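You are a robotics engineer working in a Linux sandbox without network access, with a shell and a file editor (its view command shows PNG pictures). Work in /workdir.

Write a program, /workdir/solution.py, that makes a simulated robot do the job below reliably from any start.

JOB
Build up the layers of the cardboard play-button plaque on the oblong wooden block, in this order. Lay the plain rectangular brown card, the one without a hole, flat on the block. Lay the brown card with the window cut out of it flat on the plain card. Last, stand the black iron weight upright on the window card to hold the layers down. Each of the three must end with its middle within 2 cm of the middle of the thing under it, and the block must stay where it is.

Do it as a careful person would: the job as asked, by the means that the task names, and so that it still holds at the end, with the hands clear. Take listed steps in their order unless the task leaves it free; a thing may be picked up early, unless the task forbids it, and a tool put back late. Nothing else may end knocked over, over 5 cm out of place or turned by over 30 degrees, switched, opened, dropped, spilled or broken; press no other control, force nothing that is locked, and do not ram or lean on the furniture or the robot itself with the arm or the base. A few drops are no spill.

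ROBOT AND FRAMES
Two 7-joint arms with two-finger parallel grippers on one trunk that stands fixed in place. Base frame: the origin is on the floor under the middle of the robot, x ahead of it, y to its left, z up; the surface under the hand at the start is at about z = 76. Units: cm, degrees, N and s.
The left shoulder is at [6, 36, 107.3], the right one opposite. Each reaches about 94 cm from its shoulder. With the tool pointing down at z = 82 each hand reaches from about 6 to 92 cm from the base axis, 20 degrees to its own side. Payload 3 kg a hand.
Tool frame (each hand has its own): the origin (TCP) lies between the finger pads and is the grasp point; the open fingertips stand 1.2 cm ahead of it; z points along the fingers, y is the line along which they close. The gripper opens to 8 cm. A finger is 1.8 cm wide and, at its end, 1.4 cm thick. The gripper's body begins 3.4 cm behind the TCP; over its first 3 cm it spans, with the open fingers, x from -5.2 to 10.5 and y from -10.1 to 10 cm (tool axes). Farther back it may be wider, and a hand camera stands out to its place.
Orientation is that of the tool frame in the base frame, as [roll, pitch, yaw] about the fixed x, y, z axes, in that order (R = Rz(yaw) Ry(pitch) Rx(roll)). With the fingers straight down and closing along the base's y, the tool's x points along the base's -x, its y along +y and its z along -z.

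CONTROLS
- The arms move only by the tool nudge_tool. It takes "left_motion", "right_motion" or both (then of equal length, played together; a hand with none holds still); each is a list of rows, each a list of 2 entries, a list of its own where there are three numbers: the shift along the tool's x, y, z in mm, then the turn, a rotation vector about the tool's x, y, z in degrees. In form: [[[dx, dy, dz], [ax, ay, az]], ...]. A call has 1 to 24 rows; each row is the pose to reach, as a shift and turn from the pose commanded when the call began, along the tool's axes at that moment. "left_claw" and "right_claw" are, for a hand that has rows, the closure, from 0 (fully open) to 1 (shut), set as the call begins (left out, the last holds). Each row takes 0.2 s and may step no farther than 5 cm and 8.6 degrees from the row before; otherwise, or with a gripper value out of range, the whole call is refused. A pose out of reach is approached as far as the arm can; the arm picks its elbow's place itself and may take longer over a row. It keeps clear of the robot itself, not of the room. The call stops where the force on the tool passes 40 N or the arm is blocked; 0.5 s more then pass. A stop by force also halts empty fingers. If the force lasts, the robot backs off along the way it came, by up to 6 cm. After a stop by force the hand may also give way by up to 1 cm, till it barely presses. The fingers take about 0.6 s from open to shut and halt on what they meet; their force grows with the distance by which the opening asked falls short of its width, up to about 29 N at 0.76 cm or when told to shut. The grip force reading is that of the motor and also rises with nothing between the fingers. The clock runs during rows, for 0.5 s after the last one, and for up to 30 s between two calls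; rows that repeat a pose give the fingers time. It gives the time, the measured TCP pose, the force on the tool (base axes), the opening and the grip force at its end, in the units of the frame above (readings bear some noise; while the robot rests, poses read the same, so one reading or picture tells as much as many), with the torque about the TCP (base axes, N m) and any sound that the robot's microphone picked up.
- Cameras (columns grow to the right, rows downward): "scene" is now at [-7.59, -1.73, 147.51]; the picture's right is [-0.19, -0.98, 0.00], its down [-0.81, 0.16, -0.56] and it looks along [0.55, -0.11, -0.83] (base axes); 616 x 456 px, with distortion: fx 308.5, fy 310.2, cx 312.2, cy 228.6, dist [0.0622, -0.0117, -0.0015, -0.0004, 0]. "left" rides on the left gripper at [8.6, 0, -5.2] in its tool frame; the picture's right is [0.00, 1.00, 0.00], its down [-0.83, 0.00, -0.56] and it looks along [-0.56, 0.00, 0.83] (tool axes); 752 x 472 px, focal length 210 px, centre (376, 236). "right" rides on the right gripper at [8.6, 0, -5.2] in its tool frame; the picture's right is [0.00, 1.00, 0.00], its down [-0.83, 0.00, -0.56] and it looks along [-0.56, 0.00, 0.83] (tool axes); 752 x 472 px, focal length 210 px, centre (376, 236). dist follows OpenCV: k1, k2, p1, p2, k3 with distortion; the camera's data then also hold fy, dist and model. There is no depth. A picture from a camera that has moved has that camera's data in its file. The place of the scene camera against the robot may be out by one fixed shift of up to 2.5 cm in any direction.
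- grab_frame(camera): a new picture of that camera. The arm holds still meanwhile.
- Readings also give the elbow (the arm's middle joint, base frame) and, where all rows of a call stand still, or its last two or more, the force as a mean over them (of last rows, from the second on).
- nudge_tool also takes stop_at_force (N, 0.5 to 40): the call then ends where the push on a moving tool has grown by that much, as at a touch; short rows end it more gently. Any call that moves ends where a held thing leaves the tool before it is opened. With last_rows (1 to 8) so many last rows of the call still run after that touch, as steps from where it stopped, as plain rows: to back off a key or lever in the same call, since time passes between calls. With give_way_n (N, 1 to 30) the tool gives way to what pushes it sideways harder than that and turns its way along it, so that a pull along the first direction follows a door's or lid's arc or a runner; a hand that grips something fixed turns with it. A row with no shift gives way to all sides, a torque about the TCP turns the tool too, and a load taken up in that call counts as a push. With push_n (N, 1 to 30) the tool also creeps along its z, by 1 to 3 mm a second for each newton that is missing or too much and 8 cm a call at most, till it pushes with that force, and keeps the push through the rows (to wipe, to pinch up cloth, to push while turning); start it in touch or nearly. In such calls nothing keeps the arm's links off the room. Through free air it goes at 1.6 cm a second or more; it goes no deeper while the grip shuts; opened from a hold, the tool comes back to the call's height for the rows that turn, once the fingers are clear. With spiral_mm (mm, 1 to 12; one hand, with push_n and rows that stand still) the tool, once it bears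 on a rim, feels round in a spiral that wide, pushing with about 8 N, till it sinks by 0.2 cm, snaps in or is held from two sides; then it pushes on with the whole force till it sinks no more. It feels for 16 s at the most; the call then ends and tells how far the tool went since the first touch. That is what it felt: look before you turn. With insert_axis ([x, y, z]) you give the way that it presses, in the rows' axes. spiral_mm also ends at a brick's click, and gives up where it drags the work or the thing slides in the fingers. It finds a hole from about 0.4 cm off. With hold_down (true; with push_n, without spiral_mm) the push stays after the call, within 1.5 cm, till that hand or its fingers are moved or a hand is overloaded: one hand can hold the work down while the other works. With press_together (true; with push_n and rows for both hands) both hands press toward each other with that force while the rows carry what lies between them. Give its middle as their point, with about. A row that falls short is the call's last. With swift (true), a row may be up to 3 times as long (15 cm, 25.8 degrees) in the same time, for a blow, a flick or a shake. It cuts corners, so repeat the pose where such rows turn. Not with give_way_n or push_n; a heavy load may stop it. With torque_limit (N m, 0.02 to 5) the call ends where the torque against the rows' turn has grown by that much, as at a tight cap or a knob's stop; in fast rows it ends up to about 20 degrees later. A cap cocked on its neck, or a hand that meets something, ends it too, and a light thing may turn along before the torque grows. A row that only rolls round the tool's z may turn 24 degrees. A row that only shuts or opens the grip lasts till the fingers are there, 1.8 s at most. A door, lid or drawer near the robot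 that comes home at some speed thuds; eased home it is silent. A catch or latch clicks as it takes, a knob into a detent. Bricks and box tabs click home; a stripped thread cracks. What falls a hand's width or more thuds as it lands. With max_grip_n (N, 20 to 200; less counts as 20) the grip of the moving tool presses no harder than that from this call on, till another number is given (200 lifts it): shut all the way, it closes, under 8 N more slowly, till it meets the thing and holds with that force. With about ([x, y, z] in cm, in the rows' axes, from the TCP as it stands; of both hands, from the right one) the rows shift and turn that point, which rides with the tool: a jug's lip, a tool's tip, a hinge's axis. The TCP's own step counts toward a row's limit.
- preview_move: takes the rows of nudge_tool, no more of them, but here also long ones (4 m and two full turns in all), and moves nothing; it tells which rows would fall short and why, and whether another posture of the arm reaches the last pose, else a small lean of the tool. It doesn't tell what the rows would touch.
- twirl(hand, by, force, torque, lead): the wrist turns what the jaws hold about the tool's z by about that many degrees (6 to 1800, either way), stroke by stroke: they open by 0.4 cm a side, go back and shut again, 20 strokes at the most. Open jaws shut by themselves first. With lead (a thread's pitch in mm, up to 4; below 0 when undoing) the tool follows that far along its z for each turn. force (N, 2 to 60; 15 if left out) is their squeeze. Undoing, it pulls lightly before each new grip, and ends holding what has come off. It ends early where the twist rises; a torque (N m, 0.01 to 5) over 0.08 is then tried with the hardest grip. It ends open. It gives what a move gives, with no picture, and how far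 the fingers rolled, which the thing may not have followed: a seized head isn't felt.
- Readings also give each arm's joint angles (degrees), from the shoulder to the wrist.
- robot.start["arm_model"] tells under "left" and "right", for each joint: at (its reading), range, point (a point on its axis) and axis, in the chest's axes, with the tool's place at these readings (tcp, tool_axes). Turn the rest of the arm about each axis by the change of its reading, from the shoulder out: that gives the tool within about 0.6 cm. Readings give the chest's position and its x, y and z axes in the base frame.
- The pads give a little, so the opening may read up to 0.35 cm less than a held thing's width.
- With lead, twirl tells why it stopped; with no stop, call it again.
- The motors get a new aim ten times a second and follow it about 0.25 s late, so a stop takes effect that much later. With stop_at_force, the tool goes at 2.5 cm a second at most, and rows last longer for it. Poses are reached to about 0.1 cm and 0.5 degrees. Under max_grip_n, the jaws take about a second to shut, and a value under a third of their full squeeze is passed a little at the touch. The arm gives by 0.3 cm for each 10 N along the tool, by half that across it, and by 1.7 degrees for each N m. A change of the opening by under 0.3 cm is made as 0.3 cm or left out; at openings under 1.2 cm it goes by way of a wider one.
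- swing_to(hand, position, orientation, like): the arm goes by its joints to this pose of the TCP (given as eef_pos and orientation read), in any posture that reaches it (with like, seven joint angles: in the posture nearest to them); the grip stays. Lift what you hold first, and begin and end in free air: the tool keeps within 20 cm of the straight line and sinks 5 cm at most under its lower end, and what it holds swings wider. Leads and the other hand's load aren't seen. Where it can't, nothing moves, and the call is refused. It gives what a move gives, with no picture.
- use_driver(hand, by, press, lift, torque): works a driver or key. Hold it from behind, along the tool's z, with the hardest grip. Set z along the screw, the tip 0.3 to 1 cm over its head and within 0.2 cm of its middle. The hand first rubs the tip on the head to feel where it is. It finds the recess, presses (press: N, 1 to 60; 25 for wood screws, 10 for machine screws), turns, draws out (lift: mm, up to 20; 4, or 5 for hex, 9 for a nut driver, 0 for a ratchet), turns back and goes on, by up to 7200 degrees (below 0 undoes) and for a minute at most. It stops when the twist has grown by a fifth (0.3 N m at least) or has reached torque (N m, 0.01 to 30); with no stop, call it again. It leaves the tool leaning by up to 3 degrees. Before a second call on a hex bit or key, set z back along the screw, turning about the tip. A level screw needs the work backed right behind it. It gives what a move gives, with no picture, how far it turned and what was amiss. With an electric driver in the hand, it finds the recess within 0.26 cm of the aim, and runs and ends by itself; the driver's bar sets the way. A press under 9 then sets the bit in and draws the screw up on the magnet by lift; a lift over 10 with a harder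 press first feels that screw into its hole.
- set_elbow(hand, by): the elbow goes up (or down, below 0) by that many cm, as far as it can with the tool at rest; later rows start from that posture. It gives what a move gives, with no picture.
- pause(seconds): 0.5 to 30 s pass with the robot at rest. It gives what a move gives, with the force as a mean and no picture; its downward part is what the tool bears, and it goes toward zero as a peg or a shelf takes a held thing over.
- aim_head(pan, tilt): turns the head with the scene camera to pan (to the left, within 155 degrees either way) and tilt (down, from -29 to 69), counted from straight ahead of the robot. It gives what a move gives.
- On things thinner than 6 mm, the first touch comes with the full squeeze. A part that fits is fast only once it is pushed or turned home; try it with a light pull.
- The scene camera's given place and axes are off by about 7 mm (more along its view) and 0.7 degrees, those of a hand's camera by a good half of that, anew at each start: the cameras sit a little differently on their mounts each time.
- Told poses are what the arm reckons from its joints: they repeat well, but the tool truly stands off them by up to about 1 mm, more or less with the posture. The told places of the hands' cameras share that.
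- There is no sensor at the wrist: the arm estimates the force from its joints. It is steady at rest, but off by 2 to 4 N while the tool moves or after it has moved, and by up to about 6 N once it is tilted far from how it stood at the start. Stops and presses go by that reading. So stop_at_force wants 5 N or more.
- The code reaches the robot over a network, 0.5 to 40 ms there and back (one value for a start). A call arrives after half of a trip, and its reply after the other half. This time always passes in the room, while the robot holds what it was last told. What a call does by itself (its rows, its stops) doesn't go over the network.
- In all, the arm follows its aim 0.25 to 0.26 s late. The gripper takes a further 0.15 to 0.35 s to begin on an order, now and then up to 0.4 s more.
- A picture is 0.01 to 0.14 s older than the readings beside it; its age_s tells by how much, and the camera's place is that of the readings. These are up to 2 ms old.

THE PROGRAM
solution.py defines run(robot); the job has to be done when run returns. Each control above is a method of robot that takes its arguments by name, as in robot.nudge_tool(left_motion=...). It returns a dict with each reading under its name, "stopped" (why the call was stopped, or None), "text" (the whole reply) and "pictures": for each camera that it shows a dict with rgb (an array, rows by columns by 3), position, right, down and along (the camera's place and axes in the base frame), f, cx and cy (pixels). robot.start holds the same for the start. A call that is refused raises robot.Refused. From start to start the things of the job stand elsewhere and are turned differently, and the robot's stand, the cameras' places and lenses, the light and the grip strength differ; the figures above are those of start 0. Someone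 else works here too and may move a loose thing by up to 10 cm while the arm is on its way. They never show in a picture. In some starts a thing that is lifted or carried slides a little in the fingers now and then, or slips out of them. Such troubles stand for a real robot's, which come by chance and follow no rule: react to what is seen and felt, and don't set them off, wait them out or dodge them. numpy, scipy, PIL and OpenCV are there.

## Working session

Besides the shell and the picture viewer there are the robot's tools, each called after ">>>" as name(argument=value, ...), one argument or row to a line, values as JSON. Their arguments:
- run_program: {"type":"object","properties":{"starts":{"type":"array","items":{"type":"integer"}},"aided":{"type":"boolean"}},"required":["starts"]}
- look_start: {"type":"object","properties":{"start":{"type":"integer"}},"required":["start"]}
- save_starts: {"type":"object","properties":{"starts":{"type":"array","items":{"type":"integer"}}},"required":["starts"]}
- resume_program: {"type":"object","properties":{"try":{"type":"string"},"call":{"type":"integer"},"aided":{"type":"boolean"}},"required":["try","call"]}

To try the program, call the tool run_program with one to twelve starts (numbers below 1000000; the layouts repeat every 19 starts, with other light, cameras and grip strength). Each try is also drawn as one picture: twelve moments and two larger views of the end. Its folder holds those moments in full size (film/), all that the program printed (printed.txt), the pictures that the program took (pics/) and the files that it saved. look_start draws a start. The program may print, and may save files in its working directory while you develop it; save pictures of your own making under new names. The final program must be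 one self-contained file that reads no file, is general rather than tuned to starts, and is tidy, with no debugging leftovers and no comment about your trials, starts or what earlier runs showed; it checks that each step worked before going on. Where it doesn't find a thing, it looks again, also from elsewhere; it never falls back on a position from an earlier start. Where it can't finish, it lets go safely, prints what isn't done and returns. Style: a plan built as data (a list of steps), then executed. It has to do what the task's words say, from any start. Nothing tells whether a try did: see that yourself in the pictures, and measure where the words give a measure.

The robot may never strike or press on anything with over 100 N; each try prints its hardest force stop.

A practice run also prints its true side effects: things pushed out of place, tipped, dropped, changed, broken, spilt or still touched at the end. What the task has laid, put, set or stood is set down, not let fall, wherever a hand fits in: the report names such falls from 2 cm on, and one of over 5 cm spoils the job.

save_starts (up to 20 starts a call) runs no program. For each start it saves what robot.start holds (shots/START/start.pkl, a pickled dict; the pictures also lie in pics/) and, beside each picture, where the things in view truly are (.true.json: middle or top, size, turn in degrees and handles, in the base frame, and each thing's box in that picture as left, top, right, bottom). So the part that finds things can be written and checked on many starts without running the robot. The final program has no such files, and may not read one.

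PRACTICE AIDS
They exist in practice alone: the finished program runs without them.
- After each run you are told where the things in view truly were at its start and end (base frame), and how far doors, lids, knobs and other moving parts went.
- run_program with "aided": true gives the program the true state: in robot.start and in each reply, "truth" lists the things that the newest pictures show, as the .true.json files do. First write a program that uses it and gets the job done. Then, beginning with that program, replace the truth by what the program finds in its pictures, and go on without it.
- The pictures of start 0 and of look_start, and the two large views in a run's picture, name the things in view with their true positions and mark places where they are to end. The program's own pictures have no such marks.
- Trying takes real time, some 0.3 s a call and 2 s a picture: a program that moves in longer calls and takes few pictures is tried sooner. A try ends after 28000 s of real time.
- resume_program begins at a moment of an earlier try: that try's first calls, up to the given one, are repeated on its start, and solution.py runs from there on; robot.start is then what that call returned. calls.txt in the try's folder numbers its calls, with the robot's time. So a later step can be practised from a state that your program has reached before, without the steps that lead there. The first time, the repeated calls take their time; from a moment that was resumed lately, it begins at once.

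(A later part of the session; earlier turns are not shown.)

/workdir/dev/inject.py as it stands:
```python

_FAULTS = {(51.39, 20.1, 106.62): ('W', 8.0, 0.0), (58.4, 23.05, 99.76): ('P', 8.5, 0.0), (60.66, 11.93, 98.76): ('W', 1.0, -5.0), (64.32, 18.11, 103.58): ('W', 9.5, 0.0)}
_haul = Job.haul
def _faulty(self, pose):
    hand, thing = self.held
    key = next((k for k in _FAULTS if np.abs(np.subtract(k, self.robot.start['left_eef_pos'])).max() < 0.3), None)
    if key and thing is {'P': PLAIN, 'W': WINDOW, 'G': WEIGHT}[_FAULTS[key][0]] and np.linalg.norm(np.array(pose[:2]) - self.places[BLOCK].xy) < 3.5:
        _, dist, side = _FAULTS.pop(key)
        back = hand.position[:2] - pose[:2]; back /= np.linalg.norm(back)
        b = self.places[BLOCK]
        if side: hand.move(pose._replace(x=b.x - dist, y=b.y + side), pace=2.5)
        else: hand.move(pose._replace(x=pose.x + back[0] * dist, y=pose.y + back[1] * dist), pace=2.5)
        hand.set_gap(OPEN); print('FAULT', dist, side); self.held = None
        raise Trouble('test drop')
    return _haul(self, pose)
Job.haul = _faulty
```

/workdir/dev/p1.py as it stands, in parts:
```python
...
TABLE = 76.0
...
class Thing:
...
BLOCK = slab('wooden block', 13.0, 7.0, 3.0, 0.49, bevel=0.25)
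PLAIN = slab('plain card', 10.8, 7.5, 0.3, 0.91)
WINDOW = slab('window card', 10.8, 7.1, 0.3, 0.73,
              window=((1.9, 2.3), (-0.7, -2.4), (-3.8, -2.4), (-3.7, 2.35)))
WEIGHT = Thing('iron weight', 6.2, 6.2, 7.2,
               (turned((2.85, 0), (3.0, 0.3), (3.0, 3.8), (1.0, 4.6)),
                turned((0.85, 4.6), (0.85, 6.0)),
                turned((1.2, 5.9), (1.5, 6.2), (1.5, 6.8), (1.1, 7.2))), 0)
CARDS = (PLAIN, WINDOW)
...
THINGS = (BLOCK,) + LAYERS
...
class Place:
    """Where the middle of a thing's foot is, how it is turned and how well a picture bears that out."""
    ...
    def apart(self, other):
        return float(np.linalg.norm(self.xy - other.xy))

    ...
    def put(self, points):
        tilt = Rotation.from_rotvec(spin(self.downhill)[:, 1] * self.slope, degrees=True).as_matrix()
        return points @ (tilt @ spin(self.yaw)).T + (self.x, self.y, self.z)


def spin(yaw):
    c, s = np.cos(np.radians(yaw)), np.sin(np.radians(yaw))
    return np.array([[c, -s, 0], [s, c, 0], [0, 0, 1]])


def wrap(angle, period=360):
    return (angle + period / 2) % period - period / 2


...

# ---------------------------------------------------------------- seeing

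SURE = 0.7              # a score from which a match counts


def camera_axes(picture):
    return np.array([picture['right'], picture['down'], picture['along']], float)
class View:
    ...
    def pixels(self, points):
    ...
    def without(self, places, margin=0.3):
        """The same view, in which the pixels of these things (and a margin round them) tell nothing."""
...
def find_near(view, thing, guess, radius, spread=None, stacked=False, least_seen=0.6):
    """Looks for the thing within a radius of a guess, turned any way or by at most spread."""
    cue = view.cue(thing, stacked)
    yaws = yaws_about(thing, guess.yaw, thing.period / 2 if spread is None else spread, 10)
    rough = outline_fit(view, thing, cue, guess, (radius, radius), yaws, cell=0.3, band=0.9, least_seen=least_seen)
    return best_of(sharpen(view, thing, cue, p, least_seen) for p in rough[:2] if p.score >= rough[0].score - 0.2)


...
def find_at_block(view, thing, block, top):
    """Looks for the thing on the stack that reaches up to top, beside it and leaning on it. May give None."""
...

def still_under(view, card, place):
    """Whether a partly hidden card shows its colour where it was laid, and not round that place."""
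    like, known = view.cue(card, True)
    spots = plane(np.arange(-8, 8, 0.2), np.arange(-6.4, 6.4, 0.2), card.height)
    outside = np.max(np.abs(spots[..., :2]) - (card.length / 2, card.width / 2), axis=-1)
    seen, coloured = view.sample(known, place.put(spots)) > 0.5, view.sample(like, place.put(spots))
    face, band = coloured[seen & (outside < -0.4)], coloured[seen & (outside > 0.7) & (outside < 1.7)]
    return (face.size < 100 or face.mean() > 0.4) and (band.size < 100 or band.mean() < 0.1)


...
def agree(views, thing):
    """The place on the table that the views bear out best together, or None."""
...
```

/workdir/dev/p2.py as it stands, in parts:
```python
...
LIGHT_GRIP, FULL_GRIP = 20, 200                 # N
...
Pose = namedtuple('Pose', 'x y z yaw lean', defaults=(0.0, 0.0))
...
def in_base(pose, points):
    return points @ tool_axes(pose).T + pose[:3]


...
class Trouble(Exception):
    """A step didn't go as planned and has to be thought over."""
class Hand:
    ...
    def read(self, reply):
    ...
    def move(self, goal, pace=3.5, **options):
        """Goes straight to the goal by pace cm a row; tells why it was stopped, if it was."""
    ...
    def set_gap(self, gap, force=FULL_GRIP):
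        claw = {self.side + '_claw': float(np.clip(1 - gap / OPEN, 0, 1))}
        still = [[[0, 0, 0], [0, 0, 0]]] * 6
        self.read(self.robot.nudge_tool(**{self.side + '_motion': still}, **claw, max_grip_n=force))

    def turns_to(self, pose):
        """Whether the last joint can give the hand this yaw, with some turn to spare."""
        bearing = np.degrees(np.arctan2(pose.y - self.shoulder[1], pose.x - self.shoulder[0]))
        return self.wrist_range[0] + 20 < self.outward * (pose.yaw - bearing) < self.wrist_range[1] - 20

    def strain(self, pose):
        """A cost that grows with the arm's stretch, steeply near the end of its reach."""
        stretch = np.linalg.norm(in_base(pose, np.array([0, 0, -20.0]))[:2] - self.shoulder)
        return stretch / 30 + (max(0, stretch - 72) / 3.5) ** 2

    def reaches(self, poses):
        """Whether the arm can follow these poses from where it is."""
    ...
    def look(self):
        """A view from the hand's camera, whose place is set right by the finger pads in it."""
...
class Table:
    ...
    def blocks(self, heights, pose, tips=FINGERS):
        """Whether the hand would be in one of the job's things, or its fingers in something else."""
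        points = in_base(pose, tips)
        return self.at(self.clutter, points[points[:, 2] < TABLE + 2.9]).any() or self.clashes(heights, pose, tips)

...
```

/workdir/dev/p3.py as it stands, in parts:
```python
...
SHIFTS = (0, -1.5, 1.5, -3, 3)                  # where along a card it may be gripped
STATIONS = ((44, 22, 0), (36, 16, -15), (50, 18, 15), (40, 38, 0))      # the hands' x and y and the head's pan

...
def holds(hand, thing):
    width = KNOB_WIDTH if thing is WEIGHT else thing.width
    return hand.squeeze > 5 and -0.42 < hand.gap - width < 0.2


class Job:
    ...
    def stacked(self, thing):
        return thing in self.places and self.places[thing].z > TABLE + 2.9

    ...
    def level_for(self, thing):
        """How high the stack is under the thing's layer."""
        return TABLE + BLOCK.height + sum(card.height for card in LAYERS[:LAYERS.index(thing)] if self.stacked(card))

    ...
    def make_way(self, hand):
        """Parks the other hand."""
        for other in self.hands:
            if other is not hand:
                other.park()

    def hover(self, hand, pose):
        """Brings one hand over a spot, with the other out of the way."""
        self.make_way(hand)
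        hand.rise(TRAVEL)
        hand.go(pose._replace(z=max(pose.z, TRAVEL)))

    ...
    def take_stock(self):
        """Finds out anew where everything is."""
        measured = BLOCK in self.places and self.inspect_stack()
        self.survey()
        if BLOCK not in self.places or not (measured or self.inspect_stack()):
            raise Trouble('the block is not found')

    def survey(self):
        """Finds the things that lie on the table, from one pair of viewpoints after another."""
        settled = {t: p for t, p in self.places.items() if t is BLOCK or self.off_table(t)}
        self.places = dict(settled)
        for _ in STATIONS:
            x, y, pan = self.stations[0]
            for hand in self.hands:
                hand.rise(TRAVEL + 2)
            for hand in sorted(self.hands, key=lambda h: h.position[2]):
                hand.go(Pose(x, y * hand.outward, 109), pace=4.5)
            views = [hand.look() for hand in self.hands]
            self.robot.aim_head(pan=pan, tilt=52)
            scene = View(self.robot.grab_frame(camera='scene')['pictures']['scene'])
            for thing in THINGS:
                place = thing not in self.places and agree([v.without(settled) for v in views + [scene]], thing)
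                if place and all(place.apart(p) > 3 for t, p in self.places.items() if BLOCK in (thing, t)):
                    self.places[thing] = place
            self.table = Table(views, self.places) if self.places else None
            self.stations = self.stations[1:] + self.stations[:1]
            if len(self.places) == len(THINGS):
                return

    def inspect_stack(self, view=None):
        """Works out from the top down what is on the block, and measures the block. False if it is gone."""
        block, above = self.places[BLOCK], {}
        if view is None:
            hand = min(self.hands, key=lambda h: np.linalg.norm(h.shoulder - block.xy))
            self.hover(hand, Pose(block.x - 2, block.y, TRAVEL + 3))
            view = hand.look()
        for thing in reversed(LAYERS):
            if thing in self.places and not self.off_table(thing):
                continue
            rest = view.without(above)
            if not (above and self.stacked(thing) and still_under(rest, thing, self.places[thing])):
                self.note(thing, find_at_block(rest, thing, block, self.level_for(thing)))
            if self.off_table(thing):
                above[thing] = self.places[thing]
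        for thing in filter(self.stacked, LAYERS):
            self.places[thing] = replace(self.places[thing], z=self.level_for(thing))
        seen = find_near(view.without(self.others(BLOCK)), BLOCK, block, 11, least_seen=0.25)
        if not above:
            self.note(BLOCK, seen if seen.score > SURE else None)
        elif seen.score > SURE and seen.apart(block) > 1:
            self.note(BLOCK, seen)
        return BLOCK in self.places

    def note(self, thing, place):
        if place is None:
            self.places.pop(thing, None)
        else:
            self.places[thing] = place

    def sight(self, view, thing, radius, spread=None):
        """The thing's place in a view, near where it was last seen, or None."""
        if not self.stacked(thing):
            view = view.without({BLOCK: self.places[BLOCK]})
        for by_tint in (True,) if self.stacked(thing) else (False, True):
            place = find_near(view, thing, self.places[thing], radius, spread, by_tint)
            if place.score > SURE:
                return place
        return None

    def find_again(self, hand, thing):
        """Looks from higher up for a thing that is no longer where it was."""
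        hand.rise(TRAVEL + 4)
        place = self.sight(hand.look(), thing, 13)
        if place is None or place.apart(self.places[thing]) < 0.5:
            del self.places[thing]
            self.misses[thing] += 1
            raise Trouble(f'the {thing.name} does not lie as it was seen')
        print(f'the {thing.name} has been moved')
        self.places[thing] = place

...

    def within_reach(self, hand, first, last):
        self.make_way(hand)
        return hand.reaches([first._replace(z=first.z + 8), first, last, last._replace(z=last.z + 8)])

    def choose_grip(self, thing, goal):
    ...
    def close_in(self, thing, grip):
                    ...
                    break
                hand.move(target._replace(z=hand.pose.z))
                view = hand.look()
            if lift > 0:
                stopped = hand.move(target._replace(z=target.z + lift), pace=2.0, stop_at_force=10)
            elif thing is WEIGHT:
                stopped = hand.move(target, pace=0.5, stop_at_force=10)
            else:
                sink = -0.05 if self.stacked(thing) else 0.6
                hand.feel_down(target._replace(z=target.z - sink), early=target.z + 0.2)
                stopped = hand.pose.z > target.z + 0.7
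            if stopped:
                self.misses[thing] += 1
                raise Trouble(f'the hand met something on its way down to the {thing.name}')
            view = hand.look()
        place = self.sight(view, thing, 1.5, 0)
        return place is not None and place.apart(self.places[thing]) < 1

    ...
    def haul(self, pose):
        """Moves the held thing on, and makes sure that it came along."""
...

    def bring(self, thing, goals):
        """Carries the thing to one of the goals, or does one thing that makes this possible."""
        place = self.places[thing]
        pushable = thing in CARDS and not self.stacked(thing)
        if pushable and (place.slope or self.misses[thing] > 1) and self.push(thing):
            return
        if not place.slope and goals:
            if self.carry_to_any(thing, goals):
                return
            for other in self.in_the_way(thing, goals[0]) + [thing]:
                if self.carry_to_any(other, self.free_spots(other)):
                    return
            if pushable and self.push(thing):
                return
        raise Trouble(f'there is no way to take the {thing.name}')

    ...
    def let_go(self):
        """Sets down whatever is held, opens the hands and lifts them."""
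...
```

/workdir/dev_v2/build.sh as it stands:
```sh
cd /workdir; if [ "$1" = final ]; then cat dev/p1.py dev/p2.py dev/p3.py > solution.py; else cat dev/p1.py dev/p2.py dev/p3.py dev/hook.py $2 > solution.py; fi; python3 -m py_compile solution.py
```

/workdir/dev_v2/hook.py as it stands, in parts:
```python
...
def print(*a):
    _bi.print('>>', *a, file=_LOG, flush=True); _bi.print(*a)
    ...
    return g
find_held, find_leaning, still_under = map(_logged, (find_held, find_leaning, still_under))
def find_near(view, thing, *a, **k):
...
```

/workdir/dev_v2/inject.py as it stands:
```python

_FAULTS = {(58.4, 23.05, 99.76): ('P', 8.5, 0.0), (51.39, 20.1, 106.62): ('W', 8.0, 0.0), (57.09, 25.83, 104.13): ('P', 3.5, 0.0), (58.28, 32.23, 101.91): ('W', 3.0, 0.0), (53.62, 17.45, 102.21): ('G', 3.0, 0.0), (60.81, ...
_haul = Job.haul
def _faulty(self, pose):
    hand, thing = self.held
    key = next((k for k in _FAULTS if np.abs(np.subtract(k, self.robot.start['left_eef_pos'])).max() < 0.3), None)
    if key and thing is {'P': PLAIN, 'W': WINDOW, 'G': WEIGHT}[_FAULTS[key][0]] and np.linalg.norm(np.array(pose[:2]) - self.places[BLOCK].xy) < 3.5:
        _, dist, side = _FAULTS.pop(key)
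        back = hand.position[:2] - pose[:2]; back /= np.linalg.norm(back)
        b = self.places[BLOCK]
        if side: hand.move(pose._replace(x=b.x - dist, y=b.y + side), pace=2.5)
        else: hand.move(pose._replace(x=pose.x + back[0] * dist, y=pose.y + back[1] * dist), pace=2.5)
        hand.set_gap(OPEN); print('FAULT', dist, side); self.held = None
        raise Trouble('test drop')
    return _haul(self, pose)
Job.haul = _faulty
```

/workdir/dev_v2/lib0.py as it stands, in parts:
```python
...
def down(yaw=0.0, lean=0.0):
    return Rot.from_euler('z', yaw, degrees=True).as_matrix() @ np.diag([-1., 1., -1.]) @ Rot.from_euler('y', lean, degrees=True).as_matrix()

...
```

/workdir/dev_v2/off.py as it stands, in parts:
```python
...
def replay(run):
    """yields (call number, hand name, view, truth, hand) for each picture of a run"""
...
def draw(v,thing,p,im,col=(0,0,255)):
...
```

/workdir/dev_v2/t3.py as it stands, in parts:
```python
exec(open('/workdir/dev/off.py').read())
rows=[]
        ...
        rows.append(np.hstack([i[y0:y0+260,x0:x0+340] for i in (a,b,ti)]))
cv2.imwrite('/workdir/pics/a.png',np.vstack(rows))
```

```bash
cd /workdir && cat > dev/t9.py <<'EOF'
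exec(open('/workdir/dev/off.py').read())
FALLEN = Thing('fallen weight', 8.0, 6.2, 7.0, tuple(Place(-2.6, 0, 4.32, slope=115).put(part) for part in WEIGHT.parts), 360)
print(np.vstack(FALLEN.parts).min(0),np.vstack(FALLEN.parts).max(0))
rows=[]
for run,ns,blk in (('013_start37',(75,97,121),Place(64,-15)),('010_start10',None,None)):
    k=0
    for n,h,v,e,hand in replay(run):
        if h=='scene': continue
        if ns is None:
            if not ('G' in e['tr'] and e['tr']['G'][4]>60 and hand.position[2]<100): continue
            blk=Place(*e['tr']['B'][:2]); k+=1
            if k>3: break
        elif n not in ns:
            if n>max(ns): break
            continue
        v=v(); a=find_near(v,WEIGHT,blk,15); b=find_near(v,FALLEN,blk,17)
        print(run,n,hand.position.round(1),'up %.1f %.1f %.2f'%(a.x,a.y,a.score),'fallen %.2f %.2f yaw %.0f %.2f'%(b.x,b.y,b.yaw,b.score),e['tr'].get('G'))
        im=v.picture['rgb'][:,:,::-1].copy(); draw(v,FALLEN,b,im); u=v.pixels(b.put(np.array([[0,0,3.]])))[0].astype(int); x0=int(np.clip(u[0]-130,0,492)); y0=int(np.clip(u[1]-130,0,212))
        rows.append(im[y0:y0+260,x0:x0+260])
cv2.imwrite('/workdir/pics/a.png',np.vstack([np.hstack(rows[:3]),np.hstack(rows[3:6])]))
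EOF
python3 dev/t9.py
```

```text
[-3.80446205 -3.         -0.00487276] [4.39029615 3.         6.91213788]
013_start37 75 [ 62.4 -14.8  92.9] up 51.3 -14.7 0.96 fallen 50.40 -14.85 yaw -167 0.90 None
013_start37 97 [ 62.3 -15.   93. ] up 51.4 -14.9 0.96 fallen 50.50 -15.05 yaw -168 0.90 None
013_start37 121 [ 62.3 -14.9  93. ] up 53.4 -14.9 0.73 fallen 53.01 -14.85 yaw -182 0.93 None
010_start10 76 [ 62.1 -15.   93. ] up 51.4 -14.2 0.92 fallen 50.41 -14.15 yaw -178 0.98 [49.6, -14.2, 78.8, -68.0, 115]
010_start10 86 [ 52.2 -13.9  92.2] up 52.0 -14.1 0.56 fallen 50.55 -14.15 yaw -178 0.87 [49.6, -14.2, 78.8, -68.0, 115]
010_start10 88 [ 52.2 -14.   94. ] up 51.7 -14.2 0.66 fallen 50.46 -14.15 yaw -178 0.83 [49.6, -14.2, 78.8, -68.0, 115]
```

View /workdir/pics/a.png

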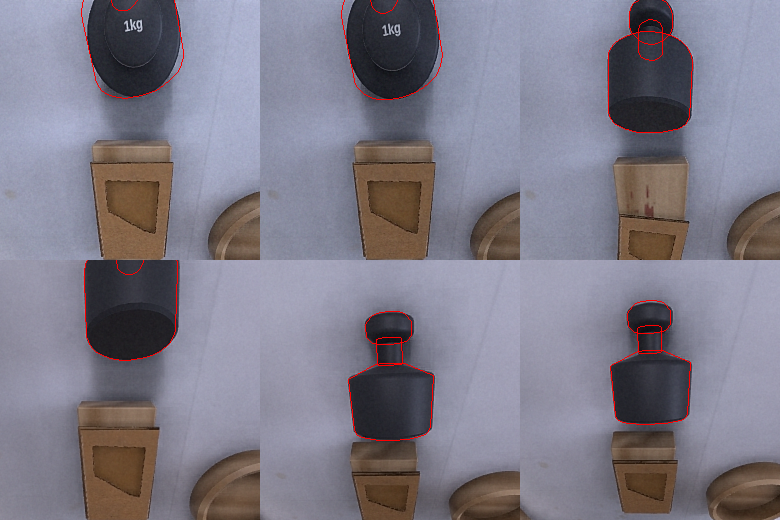

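```bash
cd /workdir && rm -rf dev_v2 && mkdir -p dev/v3 && cp dev/p[123].py dev/v3/ && python3 - <<'EOF'
def edit(p, pairs):
    s=open(p).read()
    for a,b in pairs:
        assert s.count(a)==1,(s.count(a),a); s=s.replace(a,b)
    open(p,'w').write(s)
edit('dev/p1.py', [
('''# ---------------------------------------------------------------- seeing
''','''# ---------------------------------------------------------------- seeing

# Toppled, the weight rests on its shoulder and its knob, which points along x.
TOPPLED = Place(-2.6, 0, 4.32, slope=115)
FALLEN = Thing('fallen weight', 8.4, 6.2, 7.0, tuple(TOPPLED.put(part) for part in WEIGHT.parts), 360)
'''),
('''def still_under(view, card, place):
    """Whether a partly hidden card shows its colour where it was laid, and not round that place."""
''','''def shows_under(view, card, place):
    """Whether a partly hidden card shows its colour at a place, and not round it."""
'''),
])
edit('dev/hook.py', [('find_held, find_leaning, still_under = map(_logged, (find_held, find_leaning, still_under))','find_held, find_leaning, shows_under = map(_logged, (find_held, find_leaning, shows_under))')])
edit('dev/p3.py', [
('''            for thing in THINGS:
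                place = thing not in self.places and agree([v.without(settled) for v in views + [scene]], thing)
                if place and all(place.apart(p) > 3 for t, p in self.places.items() if BLOCK in (thing, t)):
                    self.places[thing] = place
''','''            rest = [view.without(settled) for view in views + [scene]]
            for thing in THINGS:
                place = thing not in self.places and agree(rest, thing)
                if place is None and thing is WEIGHT and BLOCK in settled:
                    place = agree(rest, FALLEN)
                    place = place and place.apart(settled[BLOCK]) < 20 and place
                if place and all(place.apart(p) > 3 for t, p in self.places.items() if BLOCK in (thing, t)):
                    self.places[thing] = place
'''),
('''            if not (above and self.stacked(thing) and still_under(rest, thing, self.places[thing])):
                self.note(thing, find_at_block(rest, thing, block, self.level_for(thing)))
''','''            if not (above and self.stacked(thing) and shows_under(rest, thing, self.places[thing])):
                self.note(thing, find_at_block(rest, thing, block, self.level_for(thing)))
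            if thing is PLAIN and thing not in self.places and self.stacked(WINDOW):
                along = replace(self.places[WINDOW], z=self.level_for(PLAIN))
                self.note(PLAIN, along if shows_under(rest, PLAIN, along) else None)
'''),
('''        place = self.sight(hand.look(), thing, 13)
        if place is None or''','''        view = hand.look()
        place = self.sight(view, thing, 13)
        if thing is WEIGHT and not self.stacked(thing):
            fallen = find_near(view, FALLEN, self.places[thing], 6)
            if fallen.score > (place.score if place else SURE):
                return self.stand_up(fallen)
        if place is None or'''),
('''        """Looks from higher up for a thing that is no longer where it was."""''','''        """Looks from higher up for a thing that is no longer as it was."""'''),
('''    def bring(self, thing, goals):''','''    def stand_up(self, place):
        """Takes the fallen weight by its knob and lifts it, so that it swings upright, and sets it down."""
        print('the weight lies on its side')
        del self.places[WEIGHT]
        heights = self.table.heights(self.places, 0.3)
        knob = place.put(TOPPLED.put(np.array([0, 0, 6.5]))) + spin(place.yaw) @ (0.2, 0, 0.6)
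        for yaw, lean in (wrap(place.yaw + 180), 22), (wrap(place.yaw), -22):
            start = Pose(*knob, yaw, lean)
            end = start._replace(z=TABLE + WEIGHT.height + 1.5, lean=-lean)
            for hand in sorted(self.hands, key=lambda h: h.strain(start)):
                if hand.turns_to(start) and not self.table.blocks(heights, start) and self.within_reach(hand, start, end):
                    self.hover(hand, start)
                    if not hand.move(start, pace=1.0, stop_at_force=10):
                        hand.set_gap(0, LIGHT_GRIP)
                    if holds(hand, WEIGHT):
                        self.held = hand, WEIGHT
                        self.haul(end)
                    self.let_go()
                    return self.take_stock()
        raise Trouble('there is no way to take the fallen weight')

    def bring(self, thing, goals):'''),
('''                sink = -0.05 if self.stacked(thing) else 0.6
''','''                sink = -0.05 - 0.06 * (self.misses[thing] % 3) if self.stacked(thing) else 0.6
'''),
])
EOF
python3 dev/mkinject.py 10:G:8 37:G:7.2 && sh dev/build.sh dev dev/inject.py
```

```text
(no output)
```

>>> run_program(
  starts=[10],
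  aided=true,
)

```text
start 10: the program ran to its end; ended at 431 s after 384 calls; force stops 0; side effects: none; picture: runs/014_start10/film.png
truly, at the start (base frame, cm): cardboard blank middle [42.1, 6.3, 76.1], turned -90.0 degrees; wooden plinth top [64.0, -15.0, 78.9], turned 0.0 degrees; window card middle [54.0, 10.0, 76.1], turned -90.0 degrees; top cardboard blank top [42.1, 6.3, 76.3], turned -90.0 degrees; iron weight middle [51.2, -35.5, 79.6], turned -134.0 degrees; press screw middle [75.0, -47.5, 100.0], turned to 0.0 degrees (shut 0.0, open 1800.0); press yoke middle [76.5, -47.5, 87.0], slid to 0.0 (shut 0.0, open 6.0); board clip middle [76.5, 41.4, 77.6], turned to -0.0 degrees (shut 0.0, open 28.0); wooden plinth middle [64.0, -15.0, 77.5], turned 0.0 degrees; press platen middle [76.5, -47.5, 84.4], slid to -0.0 (shut 0.0, open 1.4); press-out ring middle [68.8, 1.0, 77.5], turned -90.0 degrees; clipboard middle [86.0, 31.5, 76.8], turned 44.0 degrees; glue brush middle [90.1, -23.4, 84.8], turned 60.0 degrees; glue brush pot middle [88.5, -22.5, 80.2], turned -90.0 degrees; glue jar lid middle [87.5, -13.5, 81.7], turned -80.0 degrees; glue jar middle [87.5, -13.5, 79.0], turned -80.0 degrees
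truly, at the end (base frame, cm): cardboard blank middle [65.8, -14.9, 79.1], turned -88.0 degrees; wooden plinth top [64.3, -15.0, 78.9], turned 1.0 degrees; window card middle [65.9, -14.8, 79.4], turned -88.0 degrees; top cardboard blank top [65.8, -14.9, 79.3], turned -88.0 degrees; iron weight middle [54.6, -15.3, 79.6], turned -158.0 degrees; press screw middle [75.0, -47.5, 100.0], turned to 0.0 degrees (shut 0.0, open 1800.0); press yoke middle [76.5, -47.5, 87.0], slid to 0.0 (shut 0.0, open 6.0)
truly, parts that move: press screw turns from 0 (shut) to 1800 (open) degrees: 0 at the start, 0 to 0 on the way, 0 at the end; press yoke slides from 0 (shut) to 60 (open) mm: 0 at the start, 0 to 0 on the way, 0 at the end; board clip turns from 0 (shut) to 28 (open) degrees: -0 at the start, -0 to -0 on the way, -0 at the end; press platen slides from 0 (shut) to 14 (open) mm: -0 at the start, -0 to -0 on the way, -0 at the end; hot-melt stick slides from 0 (shut) to 64 (open) mm: 0 at the start, 0 to 0 on the way, 0 at the end
step: lay the plain card on the block
step: lay the window card on the plain card
step: stand the weight on the window card
FAULT 8.0 0.0
trouble: test drop
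step: stand the weight on the window card
the weight lies on its side
trouble: the iron weight slipped out of the fingers
step: stand the weight on the window card
trouble: the iron weight does not lie as it was seen
step: stand the weight on the window card
trouble: the iron weight does not lie as it was seen
step: stand the weight on the window card
trouble: the iron weight does not lie as it was seen
step: stand the weight on the window card
trouble: the iron weight does not lie as it was seen
step: stand the weight on the window card
trouble: the iron weight does not lie as it was seen
step: stand the weight on the window card
trouble: the iron weight does not lie as it was seen
step: stand the weight on the window card
trouble: the iron weight does not lie as it was seen
step: stand the weight on the window card
trouble: the iron weight does not lie as it was seen
step: stand the weight on the window card
trouble: the iron weight does not lie as it was seen
step: stand the weight on the window card
trouble: the iron weight does not lie as it was seen
step: stand the weight on the window card
trouble: the iron weight does not lie as it was seen
step: stand the weight on the window card
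trouble: the iron weight does not lie as it was seen
step: stand the weight on the window card
trouble: the iron weight does not lie as it was seen
step: stand the weight on the window card
trouble: the iron weight does not lie as it was seen
step: stand the weight on the window card
trouble: the iron weight does not lie as it was seen
step: stand the weight on the window card
trouble: the iron weight does not lie as it was seen
not done: stand the weight on the window card
```

```bash
cd /workdir && grep "FAULT" -B1 -A85 runs/014_start10/log.txt | grep -vE "aim_|shows_under|see (wooden|plain|window)" | cut -c1-230 | sed -n 1,62p; grep "truth\|'G'" runs/014_start10/log.txt | tail -1 | cut -c1-200
```

```text
73 nudg r t90 56.45 -14.65 86.64 yaw0.0 Fz 1.0 gap 7.96 0.0  {'P': [65.8, -14.9, 79.1, -88.0, 0], 'W': [65.9, -14.8, 79.4, -88.0, 0], 'G': [50.6, -15.0, 78.8, -62.0, 115], 'B': [64.3, -15.0, 77.5, 1.0, 0]}
>> FAULT 8.0 0.0
>> trouble: test drop
74 nudg r t91 56.47 -14.73 91.96 yaw-0.2 Fz -0.2 gap 7.96 0.0  
75 nudg r t93 62.08 -14.8 92.98 yaw0.2 Fz 0.2 gap 7.96 0.0  
      see iron weight 52.04 -15.02 79.6 yaw 0.0 s 0.72
      see iron weight 51.93 -15.06 76.0 yaw 0.0 s 0.82
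77 nudg r t95 35.96 -15.97 108.88 yaw0.1 Fz 0.1 gap 7.96 0.1  
78 nudg l t97 36.1 16.02 108.85 yaw0.1 Fz 0.0 gap 8.0 0.1  
      agree iron weight 53.55 -14.95 76.0 yaw 0.0 s 0.83
>> step: stand the weight on the window card
83 nudg l t101 37.97 46.02 110.0 yaw0.0 Fz 0.2 gap 8.0 0.1  
85 nudg r t103 53.65 -15.0 92.25 yaw-0.3 Fz 1.7 gap 7.96 0.0  
      see iron weight 52.35 -15.00 76.0 yaw 0.0 s 0.64
      see iron weight 52.35 -15.00 76.0 yaw 0.0 s 0.64
87 nudg r t104 53.65 -15.09 94.04 yaw-0.3 Fz 0.1 gap 7.96 0.1  
      see iron weight 52.31 -15.01 76.0 yaw 0.0 s 0.64
      see iron weight 52.31 -15.01 76.0 yaw 0.0 s 0.64
      see fallen weight 51.41 -14.95 76.0 yaw 176.0 s 0.83
>> the weight lies on its side
90 nudg r t105 47.95 -14.66 90.05 yaw-4.0 Fz 1.7 gap 7.96 0.1  
91 nudg r t111 47.87 -14.71 78.16 yaw-4.0 Fz 1.8 gap 7.96 0.1  
92 nudg r t114 47.85 -14.75 78.11 yaw-4.0 Fz 1.7 gap 3.16 19.4  
93 nudg r t117 47.98 -14.72 84.72 yaw-4.1 Fz 0.5 gap 2.46 0.0 ): the held thing left the tool; the commanded pose is now the measured one {'G': [54.6, -15.3, 79.6, -158.0, 0]}
>> trouble: the iron weight slipped out of the fingers
94 nudg r t119 47.96 -14.71 84.73 yaw-4.1 Fz 1.2 gap 8.0 0.0  
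95 nudg r t120 47.99 -14.75 91.96 yaw-4.1 Fz -0.2 gap 8.0 0.1  
96 nudg r t122 62.14 -14.82 93.08 yaw0.0 Fz 0.1 gap 8.0 0.0  
      see iron weight 75.56 -25.47 79.6 yaw 0.0 s -1.66
      see iron weight 54.73 -15.21 76.0 yaw 0.0 s 0.91
98 nudg r t124 50.0 -18.02 108.85 yaw-0.1 Fz 0.1 gap 8.0 0.0  
99 nudg l t126 49.99 18.08 109.09 yaw-0.1 Fz 0.9 gap 8.0 0.0  
      agree iron weight 54.50 -15.20 76.0 yaw 0.0 s 0.99
>> step: stand the weight on the window card
104 nudg l t131 38.04 45.87 110.0 yaw-0.1 Fz 0.8 gap 8.0 0.0  
106 nudg r t132 54.48 -15.15 92.29 yaw-0.1 Fz 1.1 gap 8.0 0.1  
      see iron weight 54.59 -15.20 76.0 yaw 0.0 s 1.00
108 nudg r t136 54.64 -15.24 84.75 yaw0.0 Fz 3.0 gap 8.0 0.1  
      see iron weight 54.48 -15.28 76.0 yaw 0.0 s 0.78
110 nudg r t138 54.53 -15.31 82.0 yaw-0.1 Fz 2.0 gap 8.0 0.0  
      see iron weight 54.48 -15.24 76.0 yaw 0.0 s 0.55
      see iron weight 54.48 -15.24 76.0 yaw 0.0 s 0.55
112 nudg r t139 54.48 -15.27 93.97 yaw0.0 Fz 0.1 gap 8.0 0.0  
      see iron weight 54.56 -15.22 76.0 yaw 0.0 s 1.00
      see fallen weight 55.00 -15.22 76.0 yaw 0.8 s 0.87
>> trouble: the iron weight does not lie as it was seen
114 nudg r t141 62.21 -14.86 93.06 yaw0.1 Fz 0.6 gap 8.0 0.0  
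      see iron weight 75.47 -25.41 79.6 yaw 0.0 s -0.16
      see iron weight 54.73 -15.21 76.0 yaw 0.0 s 0.91
116 nudg r t144 39.95 -38.05 108.9 yaw0.1 Fz 0.3 gap 8.0 0.0  
117 nudg l t146 39.96 38.07 109.06 yaw0.0 Fz 0.3 gap 8.0 0.1  
      agree iron weight 54.65 -15.20 76.0 yaw 0.0 s 0.98
>> step: stand the weight on the window card
122 nudg l t149 38.06 45.94 109.96 yaw0.0 Fz 0.0 gap 8.0 0.0  
124 nudg r t152 54.58 -15.27 92.16 yaw-0.2 Fz 1.2 gap 8.0 0.1  
      see iron weight 54.54 -15.26 76.0 yaw 0.0 s 1.00
126 nudg r t156 54.6 -15.28 84.81 yaw-0.2 Fz 2.2 gap 8.0 0.2  
      see iron weight 54.50 -15.21 76.0 yaw 0.0 s 0.77
128 nudg r t158 54.53 -15.23 82.07 yaw0.2 Fz 2.5 gap 8.0 0.0  
      see iron weight 54.50 -15.26 76.0 yaw 0.0 s 0.56
      see iron weight 54.50 -15.26 76.0 yaw 0.0 s 0.56
130 nudg r t160 54.52 -15.17 93.87 yaw0.2 Fz -0.4 gap 8.0 0.1  
93 nudg r t117 47.98 -14.72 84.72 yaw-4.1 Fz 0.5 gap 2.46 0.0 ): the held thing left the tool; the commanded pose is now the measured one {'G': [54.6, -15.3, 79.6, -158.0, 0]}
```

```bash
cd /workdir && python3 - <<'EOF'
def edit(p, pairs):
    s=open(p).read()
    for a,b in pairs:
        assert s.count(a)==1,(s.count(a),a); s=s.replace(a,b)
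    open(p,'w').write(s)
s=open('dev/p3.py').read()
a=s.index('    def stand_up('); b=s.index('    def bring(')
s=s[:a]+'''    def stand_up(self, place):
        """Takes the fallen weight by its knob, draws it clear and rears it up over the rim of its foot."""
        print('the weight lies on its side')
        del self.places[WEIGHT]
        heights = self.table.heights(self.places, 0.3)
        for yaw, lean in (wrap(place.yaw + 180), 22), (wrap(place.yaw), -22):
            knobs = [Pose(*knob, yaw, lean * share) for knob, share in zip(place.put(REARING), (1, 1, 0.5, 0, 0))]
            poses = [Pose(*in_base(knob, np.array([0, 0, -0.6])), *knob[3:]) for knob in knobs]
            if any(self.table.blocks(heights, pose) for pose in poses):
                continue
            for hand in sorted(self.hands, key=lambda h: h.strain(poses[0])):
                if hand.turns_to(poses[0]) and self.within_reach(hand, *poses):
                    self.hover(hand, poses[0])
                    if not hand.move(poses[0], pace=1.0, stop_at_force=10):
                        hand.set_gap(0, LIGHT_GRIP)
                    for pose in poses[1:]:
                        if not holds(hand, WEIGHT) or hand.move(pose, pace=0.5, stop_at_force=25):
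                            break
                    self.let_go()
                    return self.take_stock()
        raise Trouble('there is no way to take the fallen weight')

'''+s[b:]
open('dev/p3.py','w').write(s)
edit('dev/p3.py', [
('''        if not self.stacked(thing):
            view = view.without({BLOCK''','''        if thing in CARDS and not self.stacked(thing):
            view = view.without({BLOCK'''),
('''    def within_reach(self, hand, first, last):
        self.make_way(hand)
        return hand.reaches([first._replace(z=first.z + 8), first, last, last._replace(z=last.z + 8)])
''','''    def within_reach(self, hand, *poses):
        self.make_way(hand)
        first, last = (pose._replace(z=pose.z + 8) for pose in (poses[0], poses[-1]))
        return hand.reaches([first, *poses, last])
'''),
('''STATIONS = ((44''','''REARING = np.array([(3.3, 0, 1.6), (9.3, 0, 3.0), (7.0, 0, 5.9), (3.5, 0, 7.1), (0.0, 0, 6.5)])    # a fallen knob's way
STATIONS = ((44'''),
])
EOF
python3 dev/mkinject.py 10:G:8 37:G:7.2 1:G:8.8 4:G:6.3 && sh dev/build.sh dev dev/inject.py
```

```text
(no output)
```

>>> run_program(
  starts=[10,37,1,4],
  aided=true,
)

```text
start 10: the program ran to its end; ended at 202 s after 159 calls; force stops 0; side effects: none; picture: runs/015_start10/film.png
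truly, at the start (base frame, cm): cardboard blank middle [42.1, 6.3, 76.1], turned -90.0 degrees; wooden plinth top [64.0, -15.0, 78.9], turned 0.0 degrees; window card middle [54.0, 10.0, 76.1], turned -90.0 degrees; top cardboard blank top [42.1, 6.3, 76.3], turned -90.0 degrees; iron weight middle [51.2, -35.5, 79.6], turned -134.0 degrees; press screw middle [75.0, -47.5, 100.0], turned to 0.0 degrees (shut 0.0, open 1800.0); press yoke middle [76.5, -47.5, 87.0], slid to 0.0 (shut 0.0, open 6.0); board clip middle [76.5, 41.4, 77.6], turned to -0.0 degrees (shut 0.0, open 28.0); wooden plinth middle [64.0, -15.0, 77.5], turned 0.0 degrees; press platen middle [76.5, -47.5, 84.4], slid to -0.0 (shut 0.0, open 1.4); press-out ring middle [68.8, 1.0, 77.5], turned -90.0 degrees; clipboard middle [86.0, 31.5, 76.8], turned 44.0 degrees; glue brush middle [90.1, -23.4, 84.8], turned 60.0 degrees; glue brush pot middle [88.5, -22.5, 80.2], turned -90.0 degrees; glue jar lid middle [87.5, -13.5, 81.7], turned -80.0 degrees; glue jar middle [87.5, -13.5, 79.0], turned -80.0 degrees
truly, at the end (base frame, cm): cardboard blank middle [65.6, -15.3, 79.1], turned -91.0 degrees; wooden plinth top [64.3, -15.1, 78.9], turned 0.0 degrees; window card middle [65.5, -15.2, 79.4], turned -91.0 degrees; top cardboard blank top [65.6, -15.3, 79.2], turned -91.0 degrees; iron weight middle [65.4, -15.1, 83.1], turned -157.0 degrees; press screw middle [75.0, -47.5, 100.0], turned to 0.0 degrees (shut 0.0, open 1800.0); press yoke middle [76.5, -47.5, 87.0], slid to 0.0 (shut 0.0, open 6.0)
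truly, parts that move: press screw turns from 0 (shut) to 1800 (open) degrees: 0 at the start, 0 to 0 on the way, 0 at the end; press yoke slides from 0 (shut) to 60 (open) mm: 0 at the start, 0 to 0 on the way, 0 at the end; board clip turns from 0 (shut) to 28 (open) degrees: -0 at the start, -0 to -0 on the way, -0 at the end; press platen slides from 0 (shut) to 14 (open) mm: -0 at the start, -0 to -0 on the way, -0 at the end; glue gun trigger turns from 0 (shut) to 16 (open) degrees: -0 at the start, -0 to -0 on the way, -0 at the end
step: lay the plain card on the block
step: lay the window card on the plain card
trouble: the window card slipped out of the fingers
step: lay the window card on the plain card
step: stand the weight on the window card
FAULT 8.0 0.0
trouble: test drop
step: stand the weight on the window card
the weight lies on its side
step: stand the weight on the window card
done: all three layers are in place

start 37: the program ran to its end; ended at 179 s after 150 calls; force stops 0; side effects: none; picture: runs/015_start37/film.png
truly, at the start (base frame, cm): cardboard blank middle [50.2, -25.1, 76.1], turned -90.0 degrees; wooden plinth top [64.0, -15.0, 78.9], turned 0.0 degrees; window card middle [54.0, 10.0, 76.1], turned -90.0 degrees; top cardboard blank top [50.2, -25.1, 76.3], turned -90.0 degrees; iron weight middle [39.5, -22.8, 79.6], turned 99.0 degrees; press-out ring middle [68.8, 1.0, 77.5], turned -90.0 degrees; wooden plinth middle [64.0, -15.0, 77.5], turned 0.0 degrees; press screw middle [75.0, -47.5, 100.0], turned to 0.0 degrees (shut 0.0, open 1800.0); press yoke middle [76.5, -47.5, 87.0], slid to 0.0 (shut 0.0, open 6.0); press platen middle [76.5, -47.5, 84.4], slid to -0.0 (shut 0.0, open 1.4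); board clip middle [76.5, 41.4, 77.6], turned to -0.0 degrees (shut 0.0, open 28.0); glue brush middle [90.1, -23.5, 84.8], turned 60.0 degrees; clipboard middle [86.0, 31.5, 76.8], turned 44.0 degrees; glue brush pot middle [88.5, -22.5, 80.2], turned -90.0 degrees; glue jar lid middle [87.5, -13.5, 81.7], turned -80.0 degrees
truly, at the end (base frame, cm): cardboard blank middle [65.7, -15.0, 79.1], turned -93.0 degrees; wooden plinth top [64.5, -15.1, 78.9], turned 0.0 degrees; window card middle [64.4, -14.8, 79.4], turned -90.0 degrees; top cardboard blank top [65.7, -15.0, 79.2], turned -93.0 degrees; iron weight middle [64.6, -14.9, 83.1], turned 98.0 degrees; press screw middle [75.0, -47.5, 100.0], turned to 0.0 degrees (shut 0.0, open 1800.0); press yoke middle [76.5, -47.5, 87.0], slid to 0.0 (shut 0.0, open 6.0)
truly, parts that move: press screw turns from 0 (shut) to 1800 (open) degrees: 0 at the start, 0 to 0 on the way, 0 at the end; press yoke slides from 0 (shut) to 60 (open) mm: 0 at the start, 0 to 0 on the way, 0 at the end; press platen slides from 0 (shut) to 14 (open) mm: -0 at the start, -0 to -0 on the way, -0 at the end; board clip turns from 0 (shut) to 28 (open) degrees: -0 at the start, -0 to -0 on the way, -0 at the end; glue gun trigger turns from 0 (shut) to 16 (open) degrees: -0 at the start, -0 to -0 on the way, -0 at the end
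step: lay the plain card on the block
step: lay the window card on the plain card
step: stand the weight on the window card
FAULT 7.2 0.0
trouble: test drop
step: lay the window card on the plain card
step: stand the weight on the window card
the weight lies on its side
step: stand the weight on the window card
done: all three layers are in place

start 1: the program ran to its end; ended at 171 s after 139 calls; force stops 0; side effects: none; picture: runs/015_start1/film.png
truly, at the start (base frame, cm): cardboard blank middle [32.8, -18.4, 76.1], turned -90.0 degrees; wooden plinth top [54.0, -10.0, 78.9], turned 0.0 degrees; window card middle [44.0, 15.0, 76.1], turned -90.0 degrees; top cardboard blank top [32.8, -18.4, 76.3], turned -90.0 degrees; iron weight middle [46.1, -20.3, 79.6], turned -34.0 degrees; wooden plinth middle [54.0, -10.0, 77.5], turned 0.0 degrees; press screw middle [65.0, -42.5, 100.0], turned to 0.0 degrees (shut 0.0, open 1800.0); press-out ring middle [58.8, 6.0, 77.5], turned -90.0 degrees; press yoke middle [66.5, -42.5, 87.0], slid to 0.0 (shut 0.0, open 6.0); clipboard middle [76.0, 36.5, 76.8], turned 44.0 degrees; press platen middle [66.5, -42.5, 84.4], slid to -0.0 (shut 0.0, open 1.4); board clip middle [66.5, 46.4, 77.6], turned to -0.0 degrees (shut 0.0, open 28.0); glue brush middle [80.1, -18.4, 84.8], turned 60.0 degrees; glue jar lid middle [77.5, -8.5, 81.7], turned -80.0 degrees; glue brush pot middle [78.5, -17.5, 80.2], turned -90.0 degrees; glue jar middle [77.5, -8.5, 79.0], turned -80.0 degrees
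truly, at the end (base frame, cm): cardboard blank middle [54.4, -10.0, 79.1], turned -91.0 degrees; wooden plinth top [54.4, -10.0, 78.9], turned -1.0 degrees; window card middle [54.4, -10.0, 79.4], turned -91.0 degrees; top cardboard blank top [54.4, -10.0, 79.2], turned -91.0 degrees; iron weight middle [54.5, -9.9, 83.1], turned -5.0 degrees; press screw middle [65.0, -42.5, 100.0], turned to 0.0 degrees (shut 0.0, open 1800.0); press yoke middle [66.5, -42.5, 87.0], slid to 0.0 (shut 0.0, open 6.0); press platen middle [66.5, -42.5, 84.4], slid to -0.0 (shut 0.0, open 1.4); board clip middle [66.5, 46.4, 77.6], turned to -0.0 degrees (shut 0.0, open 28.0)
truly, parts that move: press screw turns from 0 (shut) to 1800 (open) degrees: 0 at the start, 0 to 0 on the way, 0 at the end; press yoke slides from 0 (shut) to 60 (open) mm: 0 at the start, 0 to 0 on the way, 0 at the end; press platen slides from 0 (shut) to 14 (open) mm: -0 at the start, -0 to -0 on the way, -0 at the end; board clip turns from 0 (shut) to 28 (open) degrees: -0 at the start, -0 to -0 on the way, -0 at the end; glue gun switch slides from 0 (shut) to 7 (open) mm: 0 at the start, 0 to 0 on the way, 0 at the end; hot-melt stick slides from 0 (shut) to 64 (open) mm: 0 at the start, 0 to 0 on the way, 0 at the end; glue gun trigger turns from 0 (shut) to 16 (open) degrees: -0 at the start, -0 to -0 on the way, -0 at the end
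step: lay the plain card on the block
step: lay the window card on the plain card
step: stand the weight on the window card
FAULT 8.8 0.0
trouble: test drop
step: stand the weight on the window card
the weight lies on its side
step: stand the weight on the window card
done: all three layers are in place

start 4: the program ran to its end; ended at 288 s after 207 calls; force stops 0; side effects: none; picture: runs/015_start4/film.png
truly, at the start (base frame, cm): cardboard blank middle [54.6, 11.9, 76.1], turned -90.0 degrees; wooden plinth top [74.0, -5.0, 78.9], turned 0.0 degrees; window card middle [64.0, 20.0, 76.1], turned -90.0 degrees; top cardboard blank top [54.6, 11.9, 76.3], turned -90.0 degrees; iron weight middle [50.2, -20.9, 79.6], turned -137.0 degrees; press screw middle [85.0, -37.5, 100.0], turned to 0.0 degrees (shut 0.0, open 1800.0); wooden plinth middle [74.0, -5.0, 77.5], turned 0.0 degrees; press yoke middle [86.5, -37.5, 87.0], slid to 0.0 (shut 0.0, open 6.0); press platen middle [86.5, -37.5, 84.4], slid to -0.0 (shut 0.0, open 1.4)
truly, at the end (base frame, cm): cardboard blank middle [74.8, -5.1, 79.1], turned -90.0 degrees; wooden plinth top [74.0, -5.0, 78.9], turned 0.0 degrees; window card middle [74.8, -5.1, 79.4], turned -90.0 degrees; top cardboard blank top [74.8, -5.1, 79.2], turned -90.0 degrees; iron weight middle [74.7, -5.0, 83.1], turned -133.0 degrees
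truly, parts that move: press screw turns from 0 (shut) to 1800 (open) degrees: 0 at the start, 0 to 0 on the way, 0 at the end; press yoke slides from 0 (shut) to 60 (open) mm: 0 at the start, 0 to 0 on the way, 0 at the end; press platen slides from 0 (shut) to 14 (open) mm: -0 at the start, -0 to -0 on the way, -0 at the end; board clip turns from 0 (shut) to 28 (open) degrees: -0 at the start, -0 to -0 on the way, -0 at the end
step: lay the plain card on the block
step: lay the window card on the plain card
trouble: the window card slipped out of the fingers
step: lay the window card on the plain card
trouble: the window card slipped out of the fingers
step: lay the window card on the plain card
step: stand the weight on the window card
FAULT 6.3 0.0
trouble: test drop
step: stand the weight on the window card
the weight lies on its side
step: stand the weight on the window card
the weight lies on its side
step: stand the weight on the window card
done: all three layers are in place
```

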